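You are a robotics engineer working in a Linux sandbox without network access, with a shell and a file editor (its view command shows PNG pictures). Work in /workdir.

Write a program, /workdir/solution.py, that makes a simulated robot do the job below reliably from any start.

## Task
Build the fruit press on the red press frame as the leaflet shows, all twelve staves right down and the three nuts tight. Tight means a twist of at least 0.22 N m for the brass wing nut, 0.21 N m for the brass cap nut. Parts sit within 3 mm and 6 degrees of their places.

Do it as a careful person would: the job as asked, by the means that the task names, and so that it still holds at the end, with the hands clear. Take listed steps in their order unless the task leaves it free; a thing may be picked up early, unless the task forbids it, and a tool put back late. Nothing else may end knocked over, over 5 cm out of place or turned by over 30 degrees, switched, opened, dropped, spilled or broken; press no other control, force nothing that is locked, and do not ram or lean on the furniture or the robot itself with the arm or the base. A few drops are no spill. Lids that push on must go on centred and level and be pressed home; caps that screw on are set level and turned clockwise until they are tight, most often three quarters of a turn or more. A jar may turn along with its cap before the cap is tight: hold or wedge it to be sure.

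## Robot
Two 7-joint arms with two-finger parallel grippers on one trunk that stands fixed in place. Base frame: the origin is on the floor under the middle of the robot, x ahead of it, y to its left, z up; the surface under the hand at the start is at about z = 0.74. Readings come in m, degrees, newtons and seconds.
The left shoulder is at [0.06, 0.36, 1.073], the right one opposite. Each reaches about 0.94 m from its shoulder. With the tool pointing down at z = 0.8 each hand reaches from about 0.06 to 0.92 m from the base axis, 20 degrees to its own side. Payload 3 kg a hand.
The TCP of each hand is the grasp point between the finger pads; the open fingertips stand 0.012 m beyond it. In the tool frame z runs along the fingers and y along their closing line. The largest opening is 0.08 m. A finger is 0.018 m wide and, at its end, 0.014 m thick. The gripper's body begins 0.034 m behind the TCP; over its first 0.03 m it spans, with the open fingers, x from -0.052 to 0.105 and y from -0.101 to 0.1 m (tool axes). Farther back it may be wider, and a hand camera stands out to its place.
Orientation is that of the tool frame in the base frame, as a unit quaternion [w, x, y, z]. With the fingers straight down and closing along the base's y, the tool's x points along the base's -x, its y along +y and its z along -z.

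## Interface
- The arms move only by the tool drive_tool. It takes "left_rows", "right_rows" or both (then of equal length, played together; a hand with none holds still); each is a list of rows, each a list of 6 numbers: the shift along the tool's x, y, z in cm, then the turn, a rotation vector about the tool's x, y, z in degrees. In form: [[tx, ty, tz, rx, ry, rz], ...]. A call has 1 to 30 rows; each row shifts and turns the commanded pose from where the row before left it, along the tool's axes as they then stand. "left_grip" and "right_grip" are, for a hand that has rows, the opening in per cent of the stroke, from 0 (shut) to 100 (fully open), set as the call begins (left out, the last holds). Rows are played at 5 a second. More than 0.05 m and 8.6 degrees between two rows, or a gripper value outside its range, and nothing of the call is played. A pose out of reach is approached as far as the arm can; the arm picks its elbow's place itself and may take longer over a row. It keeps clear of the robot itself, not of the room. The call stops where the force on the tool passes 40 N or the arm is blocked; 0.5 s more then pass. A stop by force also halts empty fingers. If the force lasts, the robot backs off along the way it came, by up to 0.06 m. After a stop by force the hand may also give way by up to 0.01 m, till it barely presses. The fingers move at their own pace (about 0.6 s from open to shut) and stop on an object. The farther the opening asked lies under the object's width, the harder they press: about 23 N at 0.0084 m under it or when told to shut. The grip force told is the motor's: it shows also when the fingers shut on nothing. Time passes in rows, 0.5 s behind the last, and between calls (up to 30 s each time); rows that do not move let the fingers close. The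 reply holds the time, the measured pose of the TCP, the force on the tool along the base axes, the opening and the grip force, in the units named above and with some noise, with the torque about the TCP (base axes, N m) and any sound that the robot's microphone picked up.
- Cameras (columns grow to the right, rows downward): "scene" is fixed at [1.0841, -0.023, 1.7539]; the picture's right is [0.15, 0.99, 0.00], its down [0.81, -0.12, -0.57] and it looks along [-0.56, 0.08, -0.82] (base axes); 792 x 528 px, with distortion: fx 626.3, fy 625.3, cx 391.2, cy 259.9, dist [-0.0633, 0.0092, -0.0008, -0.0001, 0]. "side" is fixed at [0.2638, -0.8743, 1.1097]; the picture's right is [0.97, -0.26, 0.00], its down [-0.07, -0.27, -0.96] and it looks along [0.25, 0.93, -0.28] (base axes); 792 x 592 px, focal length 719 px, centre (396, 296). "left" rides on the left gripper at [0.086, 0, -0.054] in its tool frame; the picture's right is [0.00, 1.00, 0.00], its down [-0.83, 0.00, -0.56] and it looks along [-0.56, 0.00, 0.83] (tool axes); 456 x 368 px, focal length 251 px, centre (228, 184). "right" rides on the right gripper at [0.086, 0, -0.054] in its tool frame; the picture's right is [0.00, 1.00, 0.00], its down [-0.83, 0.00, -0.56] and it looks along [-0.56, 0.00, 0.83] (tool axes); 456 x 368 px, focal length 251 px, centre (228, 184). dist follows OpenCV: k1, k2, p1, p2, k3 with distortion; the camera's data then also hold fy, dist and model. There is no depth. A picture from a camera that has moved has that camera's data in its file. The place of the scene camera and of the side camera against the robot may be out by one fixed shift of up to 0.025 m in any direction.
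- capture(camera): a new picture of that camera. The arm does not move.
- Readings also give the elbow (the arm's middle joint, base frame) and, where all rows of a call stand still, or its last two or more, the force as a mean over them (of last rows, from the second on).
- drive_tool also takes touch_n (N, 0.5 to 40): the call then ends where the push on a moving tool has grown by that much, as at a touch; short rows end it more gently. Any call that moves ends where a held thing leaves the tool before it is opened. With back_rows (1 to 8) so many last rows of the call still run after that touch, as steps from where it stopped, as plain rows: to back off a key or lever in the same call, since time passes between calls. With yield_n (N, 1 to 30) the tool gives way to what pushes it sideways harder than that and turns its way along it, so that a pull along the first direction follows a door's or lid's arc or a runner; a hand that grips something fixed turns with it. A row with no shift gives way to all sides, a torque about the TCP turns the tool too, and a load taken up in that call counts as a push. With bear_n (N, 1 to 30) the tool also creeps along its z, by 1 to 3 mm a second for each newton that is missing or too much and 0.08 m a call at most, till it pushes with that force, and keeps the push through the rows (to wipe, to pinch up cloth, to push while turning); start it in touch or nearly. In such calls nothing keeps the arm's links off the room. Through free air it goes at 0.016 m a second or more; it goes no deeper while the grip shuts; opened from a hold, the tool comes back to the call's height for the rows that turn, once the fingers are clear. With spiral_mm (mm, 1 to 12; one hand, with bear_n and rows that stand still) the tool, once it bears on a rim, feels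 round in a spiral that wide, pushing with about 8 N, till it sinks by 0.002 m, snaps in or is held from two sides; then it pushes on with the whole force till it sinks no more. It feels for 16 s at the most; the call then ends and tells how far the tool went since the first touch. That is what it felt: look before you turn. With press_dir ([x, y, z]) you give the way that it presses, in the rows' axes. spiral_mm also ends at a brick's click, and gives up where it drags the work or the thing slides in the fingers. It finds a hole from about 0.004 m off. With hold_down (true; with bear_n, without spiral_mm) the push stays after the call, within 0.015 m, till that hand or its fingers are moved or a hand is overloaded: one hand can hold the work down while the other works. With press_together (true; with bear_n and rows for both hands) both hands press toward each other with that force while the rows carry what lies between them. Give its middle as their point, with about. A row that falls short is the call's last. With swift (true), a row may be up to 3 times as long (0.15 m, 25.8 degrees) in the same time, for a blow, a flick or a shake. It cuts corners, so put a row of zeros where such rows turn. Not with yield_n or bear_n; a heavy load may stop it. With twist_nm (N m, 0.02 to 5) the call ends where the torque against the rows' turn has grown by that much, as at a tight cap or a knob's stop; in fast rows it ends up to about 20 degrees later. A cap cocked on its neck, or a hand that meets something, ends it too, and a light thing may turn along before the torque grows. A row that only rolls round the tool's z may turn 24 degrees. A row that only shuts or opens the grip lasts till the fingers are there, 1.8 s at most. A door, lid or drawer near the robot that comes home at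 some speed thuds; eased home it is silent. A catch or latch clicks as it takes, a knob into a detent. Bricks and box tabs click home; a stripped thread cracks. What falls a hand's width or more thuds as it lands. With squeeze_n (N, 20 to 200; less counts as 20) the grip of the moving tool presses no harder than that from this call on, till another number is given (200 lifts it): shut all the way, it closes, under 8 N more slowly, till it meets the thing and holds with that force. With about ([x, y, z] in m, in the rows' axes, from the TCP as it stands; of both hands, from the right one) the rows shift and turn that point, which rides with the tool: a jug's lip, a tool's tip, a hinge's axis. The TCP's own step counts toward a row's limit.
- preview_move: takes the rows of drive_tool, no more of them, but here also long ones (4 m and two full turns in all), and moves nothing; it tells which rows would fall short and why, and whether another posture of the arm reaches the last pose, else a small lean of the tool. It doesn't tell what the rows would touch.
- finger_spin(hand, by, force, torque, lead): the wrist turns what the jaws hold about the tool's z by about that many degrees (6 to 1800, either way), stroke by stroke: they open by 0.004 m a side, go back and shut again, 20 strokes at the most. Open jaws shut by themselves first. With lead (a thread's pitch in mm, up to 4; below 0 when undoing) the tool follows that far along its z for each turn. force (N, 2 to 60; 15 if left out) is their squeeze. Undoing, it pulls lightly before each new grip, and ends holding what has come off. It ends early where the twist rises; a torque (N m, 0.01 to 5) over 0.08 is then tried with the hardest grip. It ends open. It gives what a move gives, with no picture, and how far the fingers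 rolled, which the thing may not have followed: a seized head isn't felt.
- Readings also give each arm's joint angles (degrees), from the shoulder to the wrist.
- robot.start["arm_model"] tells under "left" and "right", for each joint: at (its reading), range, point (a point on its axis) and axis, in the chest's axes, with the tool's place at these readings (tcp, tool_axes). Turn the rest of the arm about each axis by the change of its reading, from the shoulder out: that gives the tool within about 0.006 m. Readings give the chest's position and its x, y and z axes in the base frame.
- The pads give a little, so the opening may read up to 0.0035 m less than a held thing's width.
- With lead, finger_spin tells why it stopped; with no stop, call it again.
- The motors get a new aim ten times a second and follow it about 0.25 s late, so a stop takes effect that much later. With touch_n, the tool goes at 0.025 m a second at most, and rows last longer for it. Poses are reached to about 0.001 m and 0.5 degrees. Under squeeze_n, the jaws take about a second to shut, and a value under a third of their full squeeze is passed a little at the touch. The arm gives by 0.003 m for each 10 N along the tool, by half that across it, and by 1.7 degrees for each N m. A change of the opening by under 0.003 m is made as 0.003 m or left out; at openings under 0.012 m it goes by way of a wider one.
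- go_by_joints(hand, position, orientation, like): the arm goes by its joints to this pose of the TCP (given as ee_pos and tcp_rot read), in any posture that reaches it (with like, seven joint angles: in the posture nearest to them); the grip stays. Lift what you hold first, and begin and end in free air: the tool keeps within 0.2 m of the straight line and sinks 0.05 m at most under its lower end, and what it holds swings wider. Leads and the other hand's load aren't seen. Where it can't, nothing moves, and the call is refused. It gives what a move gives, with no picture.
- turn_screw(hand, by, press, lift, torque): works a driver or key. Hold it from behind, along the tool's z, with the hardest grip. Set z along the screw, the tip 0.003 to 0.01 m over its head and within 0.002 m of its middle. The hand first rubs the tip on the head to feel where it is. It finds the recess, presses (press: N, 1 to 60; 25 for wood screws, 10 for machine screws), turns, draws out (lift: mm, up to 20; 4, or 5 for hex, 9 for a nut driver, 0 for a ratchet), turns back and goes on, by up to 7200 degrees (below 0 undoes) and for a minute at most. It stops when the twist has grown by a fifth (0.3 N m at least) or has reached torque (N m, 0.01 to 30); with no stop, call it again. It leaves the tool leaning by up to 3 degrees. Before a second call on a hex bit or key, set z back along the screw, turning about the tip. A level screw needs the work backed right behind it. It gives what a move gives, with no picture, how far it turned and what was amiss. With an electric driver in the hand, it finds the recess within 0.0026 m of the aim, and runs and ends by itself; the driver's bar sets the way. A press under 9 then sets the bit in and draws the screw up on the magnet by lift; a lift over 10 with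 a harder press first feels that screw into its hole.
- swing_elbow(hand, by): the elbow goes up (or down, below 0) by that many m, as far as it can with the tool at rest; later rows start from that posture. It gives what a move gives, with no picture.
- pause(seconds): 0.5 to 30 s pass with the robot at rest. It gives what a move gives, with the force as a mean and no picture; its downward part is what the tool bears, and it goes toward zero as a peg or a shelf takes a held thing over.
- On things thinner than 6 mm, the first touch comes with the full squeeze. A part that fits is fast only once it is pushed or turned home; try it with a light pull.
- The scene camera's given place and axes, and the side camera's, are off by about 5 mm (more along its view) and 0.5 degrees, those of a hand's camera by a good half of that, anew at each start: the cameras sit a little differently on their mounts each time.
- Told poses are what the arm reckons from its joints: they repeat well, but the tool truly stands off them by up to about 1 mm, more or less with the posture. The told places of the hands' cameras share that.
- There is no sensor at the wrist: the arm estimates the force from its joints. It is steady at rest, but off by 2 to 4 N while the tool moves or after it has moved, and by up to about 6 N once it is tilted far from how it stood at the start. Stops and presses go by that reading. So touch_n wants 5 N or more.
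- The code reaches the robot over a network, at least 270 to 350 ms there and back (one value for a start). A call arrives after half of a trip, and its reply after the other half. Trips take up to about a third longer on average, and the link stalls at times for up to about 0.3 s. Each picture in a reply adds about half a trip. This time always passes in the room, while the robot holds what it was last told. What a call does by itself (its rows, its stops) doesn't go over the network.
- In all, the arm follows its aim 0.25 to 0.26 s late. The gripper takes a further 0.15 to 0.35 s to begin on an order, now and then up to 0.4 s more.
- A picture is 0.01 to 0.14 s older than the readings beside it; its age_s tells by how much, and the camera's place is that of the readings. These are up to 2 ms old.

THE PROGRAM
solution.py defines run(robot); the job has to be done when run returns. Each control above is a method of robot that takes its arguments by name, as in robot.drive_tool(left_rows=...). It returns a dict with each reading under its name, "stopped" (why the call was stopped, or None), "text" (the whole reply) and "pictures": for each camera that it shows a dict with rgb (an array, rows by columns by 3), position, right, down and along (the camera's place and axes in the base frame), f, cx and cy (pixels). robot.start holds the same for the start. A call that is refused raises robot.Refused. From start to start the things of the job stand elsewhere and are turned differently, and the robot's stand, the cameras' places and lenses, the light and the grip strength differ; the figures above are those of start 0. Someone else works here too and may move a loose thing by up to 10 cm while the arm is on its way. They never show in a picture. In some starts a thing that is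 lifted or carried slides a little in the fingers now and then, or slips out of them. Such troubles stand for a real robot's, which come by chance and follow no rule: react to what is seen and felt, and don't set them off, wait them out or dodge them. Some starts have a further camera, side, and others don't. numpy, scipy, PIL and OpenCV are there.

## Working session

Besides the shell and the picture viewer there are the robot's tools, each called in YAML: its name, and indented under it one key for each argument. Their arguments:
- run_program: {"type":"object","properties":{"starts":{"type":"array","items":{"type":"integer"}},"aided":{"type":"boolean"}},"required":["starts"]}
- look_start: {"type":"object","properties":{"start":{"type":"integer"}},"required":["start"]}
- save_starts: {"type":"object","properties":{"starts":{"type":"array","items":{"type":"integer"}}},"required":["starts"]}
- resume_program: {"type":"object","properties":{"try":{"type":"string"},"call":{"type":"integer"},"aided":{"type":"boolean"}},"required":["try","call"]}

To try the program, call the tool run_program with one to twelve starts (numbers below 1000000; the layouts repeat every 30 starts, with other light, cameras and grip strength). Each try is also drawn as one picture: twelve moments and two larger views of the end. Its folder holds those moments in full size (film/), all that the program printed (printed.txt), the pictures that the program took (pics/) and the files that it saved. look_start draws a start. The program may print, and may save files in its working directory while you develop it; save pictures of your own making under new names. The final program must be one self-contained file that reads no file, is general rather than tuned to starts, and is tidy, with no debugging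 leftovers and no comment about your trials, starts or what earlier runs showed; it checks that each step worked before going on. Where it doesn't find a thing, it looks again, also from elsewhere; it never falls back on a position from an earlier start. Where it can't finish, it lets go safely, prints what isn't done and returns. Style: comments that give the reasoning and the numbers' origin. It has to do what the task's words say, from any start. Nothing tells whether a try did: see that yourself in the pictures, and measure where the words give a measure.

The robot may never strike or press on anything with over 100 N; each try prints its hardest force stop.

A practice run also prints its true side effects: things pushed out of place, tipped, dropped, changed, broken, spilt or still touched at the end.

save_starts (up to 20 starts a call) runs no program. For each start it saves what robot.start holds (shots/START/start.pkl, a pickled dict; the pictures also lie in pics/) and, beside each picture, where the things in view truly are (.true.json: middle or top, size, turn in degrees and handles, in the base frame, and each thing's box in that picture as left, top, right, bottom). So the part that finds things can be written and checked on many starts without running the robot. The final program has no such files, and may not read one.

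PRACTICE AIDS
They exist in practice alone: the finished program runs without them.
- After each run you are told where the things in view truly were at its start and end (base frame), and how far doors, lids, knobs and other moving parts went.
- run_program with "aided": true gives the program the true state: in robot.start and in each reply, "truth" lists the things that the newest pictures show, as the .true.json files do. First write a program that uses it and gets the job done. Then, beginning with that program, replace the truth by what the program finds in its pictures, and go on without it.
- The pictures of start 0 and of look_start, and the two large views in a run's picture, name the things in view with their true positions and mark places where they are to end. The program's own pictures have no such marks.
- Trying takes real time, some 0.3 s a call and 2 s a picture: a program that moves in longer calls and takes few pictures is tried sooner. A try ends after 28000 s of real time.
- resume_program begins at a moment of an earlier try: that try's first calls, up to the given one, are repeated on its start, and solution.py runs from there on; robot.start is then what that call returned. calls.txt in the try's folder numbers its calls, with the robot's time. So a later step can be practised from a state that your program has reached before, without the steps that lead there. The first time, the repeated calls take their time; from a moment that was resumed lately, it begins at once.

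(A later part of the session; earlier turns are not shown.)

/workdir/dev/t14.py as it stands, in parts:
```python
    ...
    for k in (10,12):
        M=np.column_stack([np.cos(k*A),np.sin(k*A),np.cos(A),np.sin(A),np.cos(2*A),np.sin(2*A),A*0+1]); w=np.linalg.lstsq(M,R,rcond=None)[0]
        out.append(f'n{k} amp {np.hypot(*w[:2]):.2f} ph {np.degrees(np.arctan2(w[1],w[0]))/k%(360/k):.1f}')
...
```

View /workdir/v/s.png

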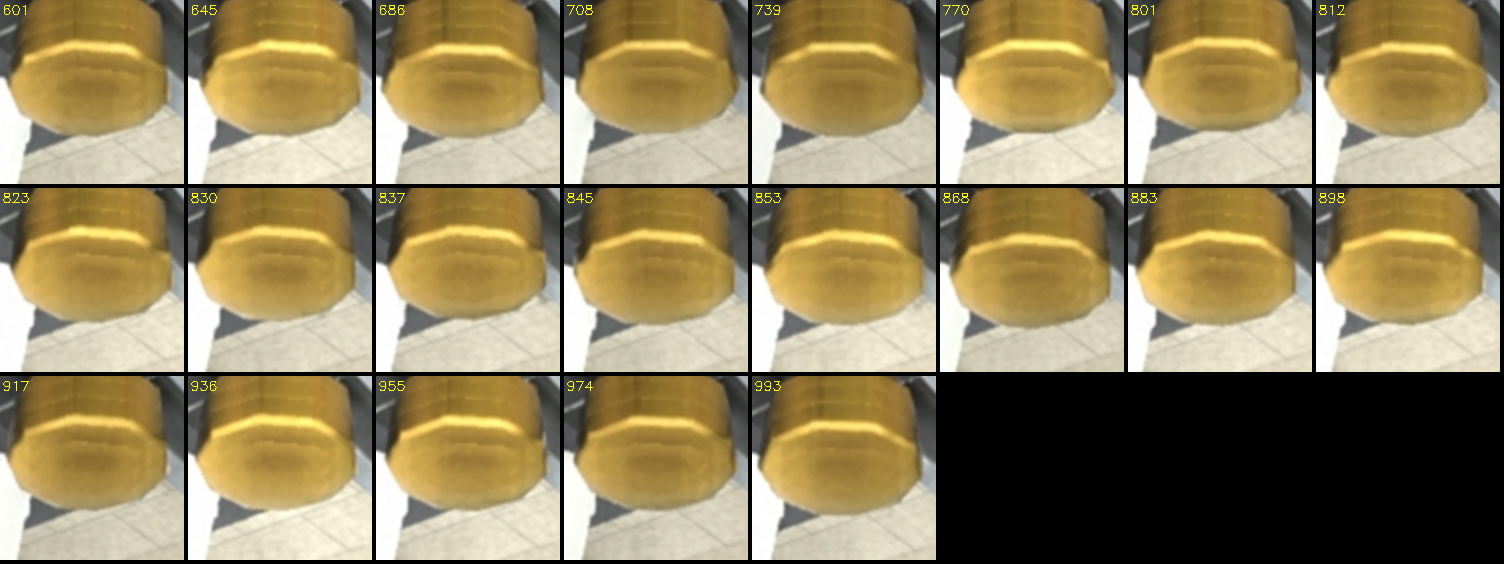

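```bash
cd /workdir && sed -i 's/; R=9+/; RR=9+/; s/lstsq(M,R,/lstsq(M,RR,/' dev/t14.py && python dev/t14.py
```

```text
601  YAW start 28.3 m0.55 T before/aft n10 amp 0.12 ph 23.6 n12 amp 0.12 ph 29.6
645  YAW start 29.5 m0.56 T before/aft n10 amp 0.05 ph 20.7 n12 amp 0.12 ph 1.3
686  YAW free 31.1 m0.73 T before/afte n10 amp 0.08 ph 23.6 n12 amp 0.06 ph 4.2
708  YAW seated 1.8 m0.69 T before/aft n10 amp 0.03 ph 9.7 n12 amp 0.05 ph 3.2
739  YAW plain 34.8 m0.57 T before/aft n10 amp 0.02 ph 18.9 n12 amp 0.05 ph 8.2
770  YAW plain 34.8 m0.59 T before/aft n10 amp 0.03 ph 15.6 n12 amp 0.10 ph 2.0
801  YAW plain 32.6 m0.64 T before/aft n10 amp 0.02 ph 25.7 n12 amp 0.11 ph 2.0
812  YAW slow 30s 29.2 m0.56 T before/ n10 amp 0.09 ph 22.8 n12 amp 0.04 ph 1.4
823  YAW slow 30s 22.8 m0.56 T before/ n10 amp 0.07 ph 23.3 n12 amp 0.12 ph 1.2
830  YAW fast 26.3 m0.64 T before/afte n10 amp 0.07 ph 25.6 n12 amp 0.14 ph 1.1
837  YAW fast 21.5 m0.57 T before/afte n10 amp 0.08 ph 23.9 n12 amp 0.14 ph 29.5
845  YAW medium 18.9 m0.57 T before/af n10 amp 0.12 ph 23.4 n12 amp 0.15 ph 29.4
853  YAW medium 19.8 m0.61 T before/af n10 amp 0.08 ph 21.2 n12 amp 0.10 ph 29.5
868  YAW edge 11.5 34.3 m0.55 T before n10 amp 0.11 ph 22.0 n12 amp 0.02 ph 1.4
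883  YAW edge 11.5 28.2 m0.55 T before n10 amp 0.11 ph 20.2 n12 amp 0.11 ph 28.6
898  YAW edge 13 25.7 m0.71 T before/a n10 amp 0.10 ph 20.6 n12 amp 0.10 ph 28.8
917  YAW undo 27.8 m0.57 T before/afte n10 amp 0.08 ph 24.2 n12 amp 0.14 ph 29.5
936  YAW undo 29.6 m0.61 T before/afte n10 amp 0.03 ph 26.8 n12 amp 0.11 ph 1.6
955  YAW undo 31.5 m0.67 T before/afte n10 amp 0.03 ph 22.7 n12 amp 0.14 ph 2.2
974  YAW undo 30.9 m0.61 T before/afte n10 amp 0.04 ph 18.4 n12 amp 0.10 ph 0.8
993  YAW undo 33.0 m0.58 T before/afte n10 amp 0.03 ph 19.2 n12 amp 0.12 ph 3.8
1012  YAW undo 34.3 m0.59 T before/afte n10 amp 0.02 ph 14.6 n12 amp 0.07 ph 2.1
1031  YAW undo 0.4 m0.69 T before/after n10 amp 0.02 ph 7.3 n12 amp 0.05 ph 4.7
1050  YAW undo 35.9 m0.61 T before/afte n10 amp 0.02 ph 12.6 n12 amp 0.05 ph 5.7
```

View /workdir/v/s.png

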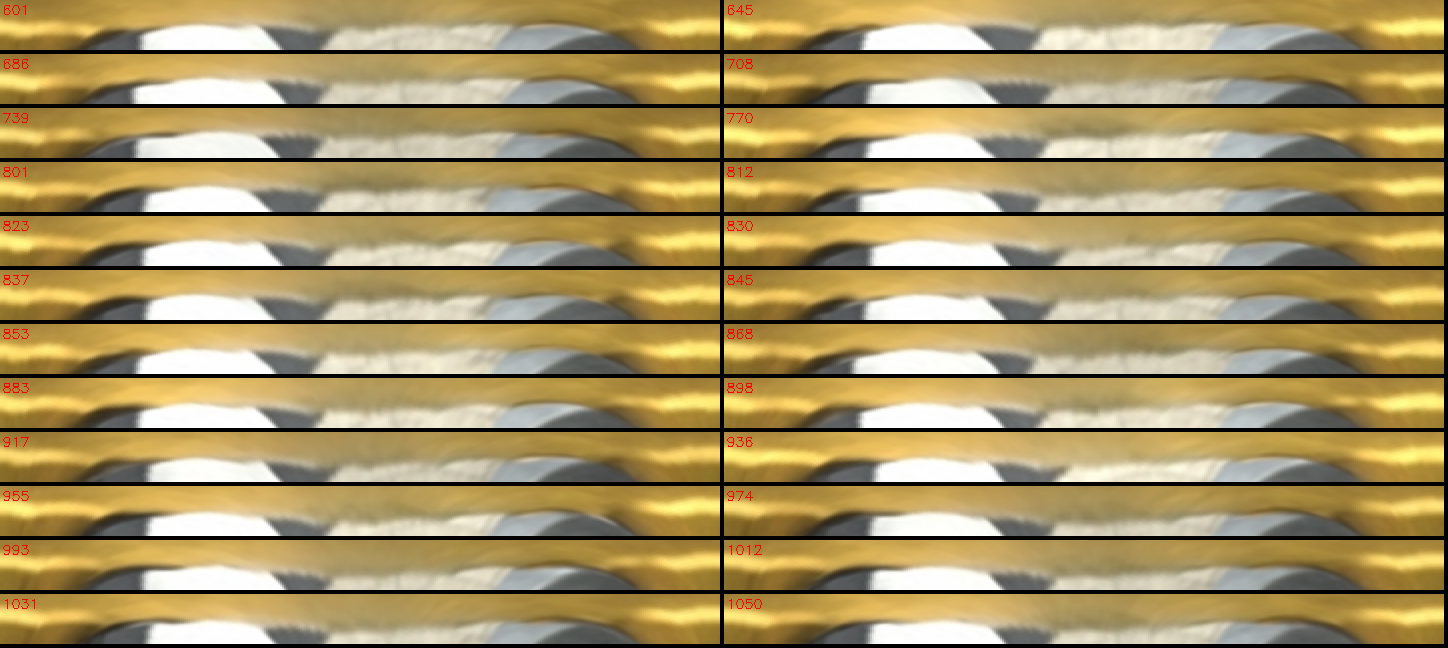

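```bash
cd /workdir
grep -v "^ \|Traceback\|ValueError" /tmp/dry_all.txt | tail -7 | cut -c1-400; cat dev/dry.py; cat dev/t12.py
```

```text
22 cpu 70 sim 611 picks 23 stave|1.12/1.78|0 head|0.81/0.89|0 collar|0.68/0.69|0|R collar|0.63/0.69|20|R wing|0.52/0.54|0|R
23 cpu 142 sim 692 picks 26 collar|1.67/1.72|10|R collar|0.66/0.68|10|R wing|0.53/0.54|0|R wing|0.37/0.39|0|R
24 cpu 170 sim 645 picks 23 wing|2.41/2.53|48|R wing|0.50/0.51|0|R
25 cpu 96 sim 646 picks 24 collar|0.88/0.94|20|R|S wing|0.72/0.79|34|R wing|0.63/0.78|10|R
27 cpu 123 sim 606 picks 23 collar|0.85/0.92|48|R|S collar|0.56/0.59|10|R wing|0.78/0.84|34|R !! TROUBLE the left hand has no free way [ -48. -215.   94.]
28 cpu 56 sim 642 picks 23 collar|0.53/0.57|10|R collar|0.97/1.78|0
29 cpu 52 sim 596 picks 22 collar|0.54/0.70|20|R wing|0.40/0.42|0|R
"""dry.py layouts...: kinematic dry run of the planning (no vision, no contact)"""
exec(open('/workdir/dev/lib.py').read())
LOG=[]
def say(*a): LOG.append(' '.join(map(str,a)))
def save(s): pass
class Fake:
    class Refused(Exception): pass
    def __init__(s,n): s.start=dict(fake(n).start); s.t=0
    def drive_tool(s,**k):
        side='left' if 'left_rows' in k else 'right';a=s.shop.arms[side=='right'];r=dict(a.reply);pose,q=a.pose,a.joints;r['stopped']=None
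        for w in k[side+'_rows']:
            assert norm(w[:3])<=5 and (norm(w[3:])<=8.6 or (norm(w[:5])==0 and abs(w[5])<=24)),w
            pose=pose@shift(*np.array(w[:3])/100)@turn(w[3:]);q2=a.solve(pose,q,10,.1)
            if q2 is None or a.slack(q2)<0: LOG.append(f'!! joint end {side} {q2} {place_of(pose)}')
            q=q if q2 is None else q2;s.t+=.2
            if 'touch_n' not in k and norm(w)>0:
                O=[t for t in s.shop.others(a.load) if t is not s.shop.target]
                c=[(clearance(*a.balls(pose,q,a.gap,False),[t],.001),t.kind) for t in O]
                if min(c)[0]<0: LOG.append(f'!! hits {min(c)} {side} {place_of(pose)}')
        s.t+=.85
        x,y,z,w=Rotation.from_matrix(pose[:3,:3]).as_quat();r[side+'_tcp_rot']=[w,x,y,z];r[side+'_ee_pos']=place_of(pose);r[side+'_joint angles']=q
        if side+'_grip' in k: r[side+'_finger_gap']=k[side+'_grip']*.0008 or s.shop.width
        return r
class V:
    def share(s,*a): return 1
Arm.look=lambda s:V()
class Dry(Press):
    target=None
    def survey(s): pass
    def review(s): pass
    def spot(s,*a): return True
    def check_hold(s,*a): return 0
    def aim(s,*a): return np.eye(4)
    def grasp(s,arm,t,g): s.width=g.width;s.target=t;Press.grasp(s,arm,t,g)
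    def lower(s,arm,goal): arm.slide(-(arm.load.pose[2,3]-goal[2,3])*Z,touch_n=10);return 0
    def inspect(s,arm,t,poses,state): t.pose,t.state=poses[0],state
    def screw_on(s,t): s.put_in(t)
    def attempt(s,f,*a):
        try: f(*a)
        except Trouble as e:
            LOG.append(f'!! TROUBLE {e} {a and hasattr(a[0],"pose") and (a[0].middle-place_of(s.frame.pose))*1000}')
            for arm in s.arms: arm.load=None
            if hasattr(a[0],'pose'): a[0].pose=a[0].seat;a[0].state='built in'
if __name__=='__main__':
  for n in map(int,sys.argv[1:]):
    LOG.clear();t0=time.time();r=Fake(n);s=r.shop=Dry(r);s.things=layout(n).things;s.frame=s.things[2]
    for t in s.things:
        if t.kind=='leaflet': t.state='fixed'
    s.build()
    picks=[l for l in LOG if l.startswith('pick')]
    print(n,f'cpu {time.time()-t0:.0f} sim {r.t:.0f} picks {len(picks)}',*[ '|'.join(l.split()[1:2]+[w for w in l.split() if '/' in w]+l.split('lean')[1].split()[:1]+['R']*('rough True' in l)+['S']*('slant True' in l)) for l in picks if 'rough True' in l or float(l.split('/')[0].split()[-1])>.8 or float(l.split('/')[1].split()[0])>2.6],*list(dict.fromkeys(l for l in LOG if l.startswith('!!')))[:4],flush=True)
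    open(f'/tmp/dry{n}.txt','w').write('\n'.join(LOG))
exec(open('/workdir/dev/lib.py').read())
ims=[]
for n in range(30):
    s=layout(n);im=np.full((230,400,3),230,np.uint8);c=place_of(s.frame.pose)
    for t in s.things:
        col_={'collar':(255,0,0),'wing nut':(0,160,255),'cap nut':(0,100,200),'frame':(80,80,255),'head':(0,0,200),'leaflet':(190,190,190),'pedestal':(160,160,160),'rack':(120,170,200),'stave':(60,100,140)}.get(t.kind,(0,0,0))
        for _,_,C in t.shape.solids:
            P=apply(t.pose,C);q=np.column_stack([200-(P[:,1]-c[1])*300,130-(P[:,0]-c[0])*300]).astype(np.int32);cv2.fillConvexPoly(im,cv2.convexHull(q),col_)
    cv2.putText(im,f'{n} ({c[0]:.2f},{c[1]:.2f})',(2,14),0,.45,(0,0,0),1);ims.append(im)
cv2.imwrite('v/s.png',grid(ims,5))
```

```bash
cd /workdir && python dev/t12.py && cat /tmp/dry1.txt | cut -c1-140 | head -40; grep -n "pick\|!!" /tmp/dry21.txt | cut -c1-140 | head -20
```

```text
clear? collar later 0.19 False
clear? collar later 0.45 False
clear? wing nut later 0.60 False
clear? wing nut later 0.19 False
clear? cap nut later 0.16 False
pick cage left 0.17/0.19 rough False slant False lean 0 yaw -46 -> -105
grasp [ 0. -0.  0.] gap 0.015 [0. 0. 0.] 0.0
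pick stave left 0.01/0.03 rough False slant False lean 0 yaw -90 -> -105
grasp [0. 0. 0.] gap 0.01 [0. 0. 0.] 0.0
pick stave left 0.02/0.16 rough False slant False lean 0 yaw -90 -> 45
grasp [-0.  0.  0.] gap 0.01 [0. 0. 0.] 0.0
pick stave left 0.11/0.51 rough False slant False lean 0 yaw -90 -> -165
grasp [0. 0. 0.] gap 0.01 [0. 0. 0.] 0.0
pick stave left 0.02/0.40 rough False slant False lean 0 yaw -90 -> -15
grasp [0. 0. 0.] gap 0.01 [0. 0. 0.] 0.0
pick stave right 0.49/0.57 rough False slant False lean 0 yaw 90 -> 135
grasp [0. 0. 0.] gap 0.01 [0. 0. 0.] 0.0
!! TROUBLE no hand can take the stave to its seat [ 90. 215.  64.]
pick stave right 0.05/0.10 rough False slant False lean 0 yaw 90 -> 105
grasp [0. 0. 0.] gap 0.01 [0. 0. 0.] 0.0
pick stave right 0.05/0.17 rough False slant False lean 0 yaw 90 -> -45
grasp [-0.  0.  0.] gap 0.01 [0. 0. 0.] 0.0
pick stave right 0.15/0.53 rough False slant False lean 0 yaw 90 -> -15
grasp [-0. -0.  0.] gap 0.01 [0. 0. 0.] 0.0
pick stave right 0.08/0.44 rough False slant False lean 0 yaw 90 -> 15
grasp [0. 0. 0.] gap 0.01 [0. 0. 0.] 0.0
pick stave right 0.05/1.39 rough False slant False lean 0 yaw 90 -> 45
grasp [0. 0. 0.] gap 0.01 [0. 0. 0.] 0.0
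pick stave right 0.05/0.07 rough False slant False lean 0 yaw 90 -> 75
grasp [0. 0. 0.] gap 0.01 [0. 0. 0.] 0.0
clear? collar later 0.04 False
clear? collar later 0.30 False
clear? wing nut later 0.47 False
clear? wing nut later 0.21 False
clear? cap nut later 0.05 False
pick head right 0.06/0.13 rough False slant False lean 0 yaw 90 -> -0
grasp [0. 0. 0.] gap 0.01 [0. 0. 0.] 0.0
pick collar right 0.01/0.96 rough False slant False lean 0 yaw 55 -> 90
grasp [0. 0. 0.] gap 0.024 [0. 0. 0.] 0.0
pick collar right 0.28/1.10 rough False slant False lean 0 yaw 51 -> 90
6:pick cage left 0.19/0.24 rough False slant False lean 0 yaw -13 -> -135
8:pick stave left 0.41/0.42 rough False slant False lean 0 yaw -90 -> -105
10:pick stave left 0.06/0.21 rough False slant False lean 0 yaw -90 -> 45
12:pick stave left 0.11/0.50 rough False slant False lean 0 yaw -90 -> -165
14:pick stave left 0.02/0.40 rough False slant False lean 0 yaw -90 -> -15
16:pick stave left 0.02/0.24 rough False slant False lean 0 yaw -90 -> 135
18:pick stave left 0.02/0.04 rough False slant False lean 0 yaw -90 -> -75
20:pick stave left 0.36/0.38 rough False slant False lean 0 yaw -90 -> -75
22:pick stave left 0.35/0.41 rough False slant False lean 0 yaw -90 -> -45
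24:pick stave left 0.50/0.92 rough False slant False lean 0 yaw -90 -> -15
26:!! TROUBLE the left hand has no free way [ -48. -215.   94.]
27:pick stave right 0.23/0.59 rough False slant False lean 0 yaw 90 -> 15
29:pick stave right 0.04/1.14 rough False slant False lean 0 yaw 90 -> -135
31:pick stave right 0.05/0.05 rough False slant False lean 0 yaw 90 -> 75
38:pick head right 0.12/0.20 rough False slant False lean 0 yaw 87 -> -0
40:pick collar left 0.21/1.00 rough False slant False lean 0 yaw -109 -> -90
42:pick collar left 0.34/1.28 rough False slant False lean 0 yaw -123 -> -90
44:pick wing nut left 0.67/0.74 rough True slant False lean 10 yaw -46 -> -1
47:pick wing nut left 0.09/0.13 rough False slant False lean 48 yaw -51 -> -0
50:pick wing nut left 0.06/1.19 rough False slant False lean 0 yaw -90 -> -90
```

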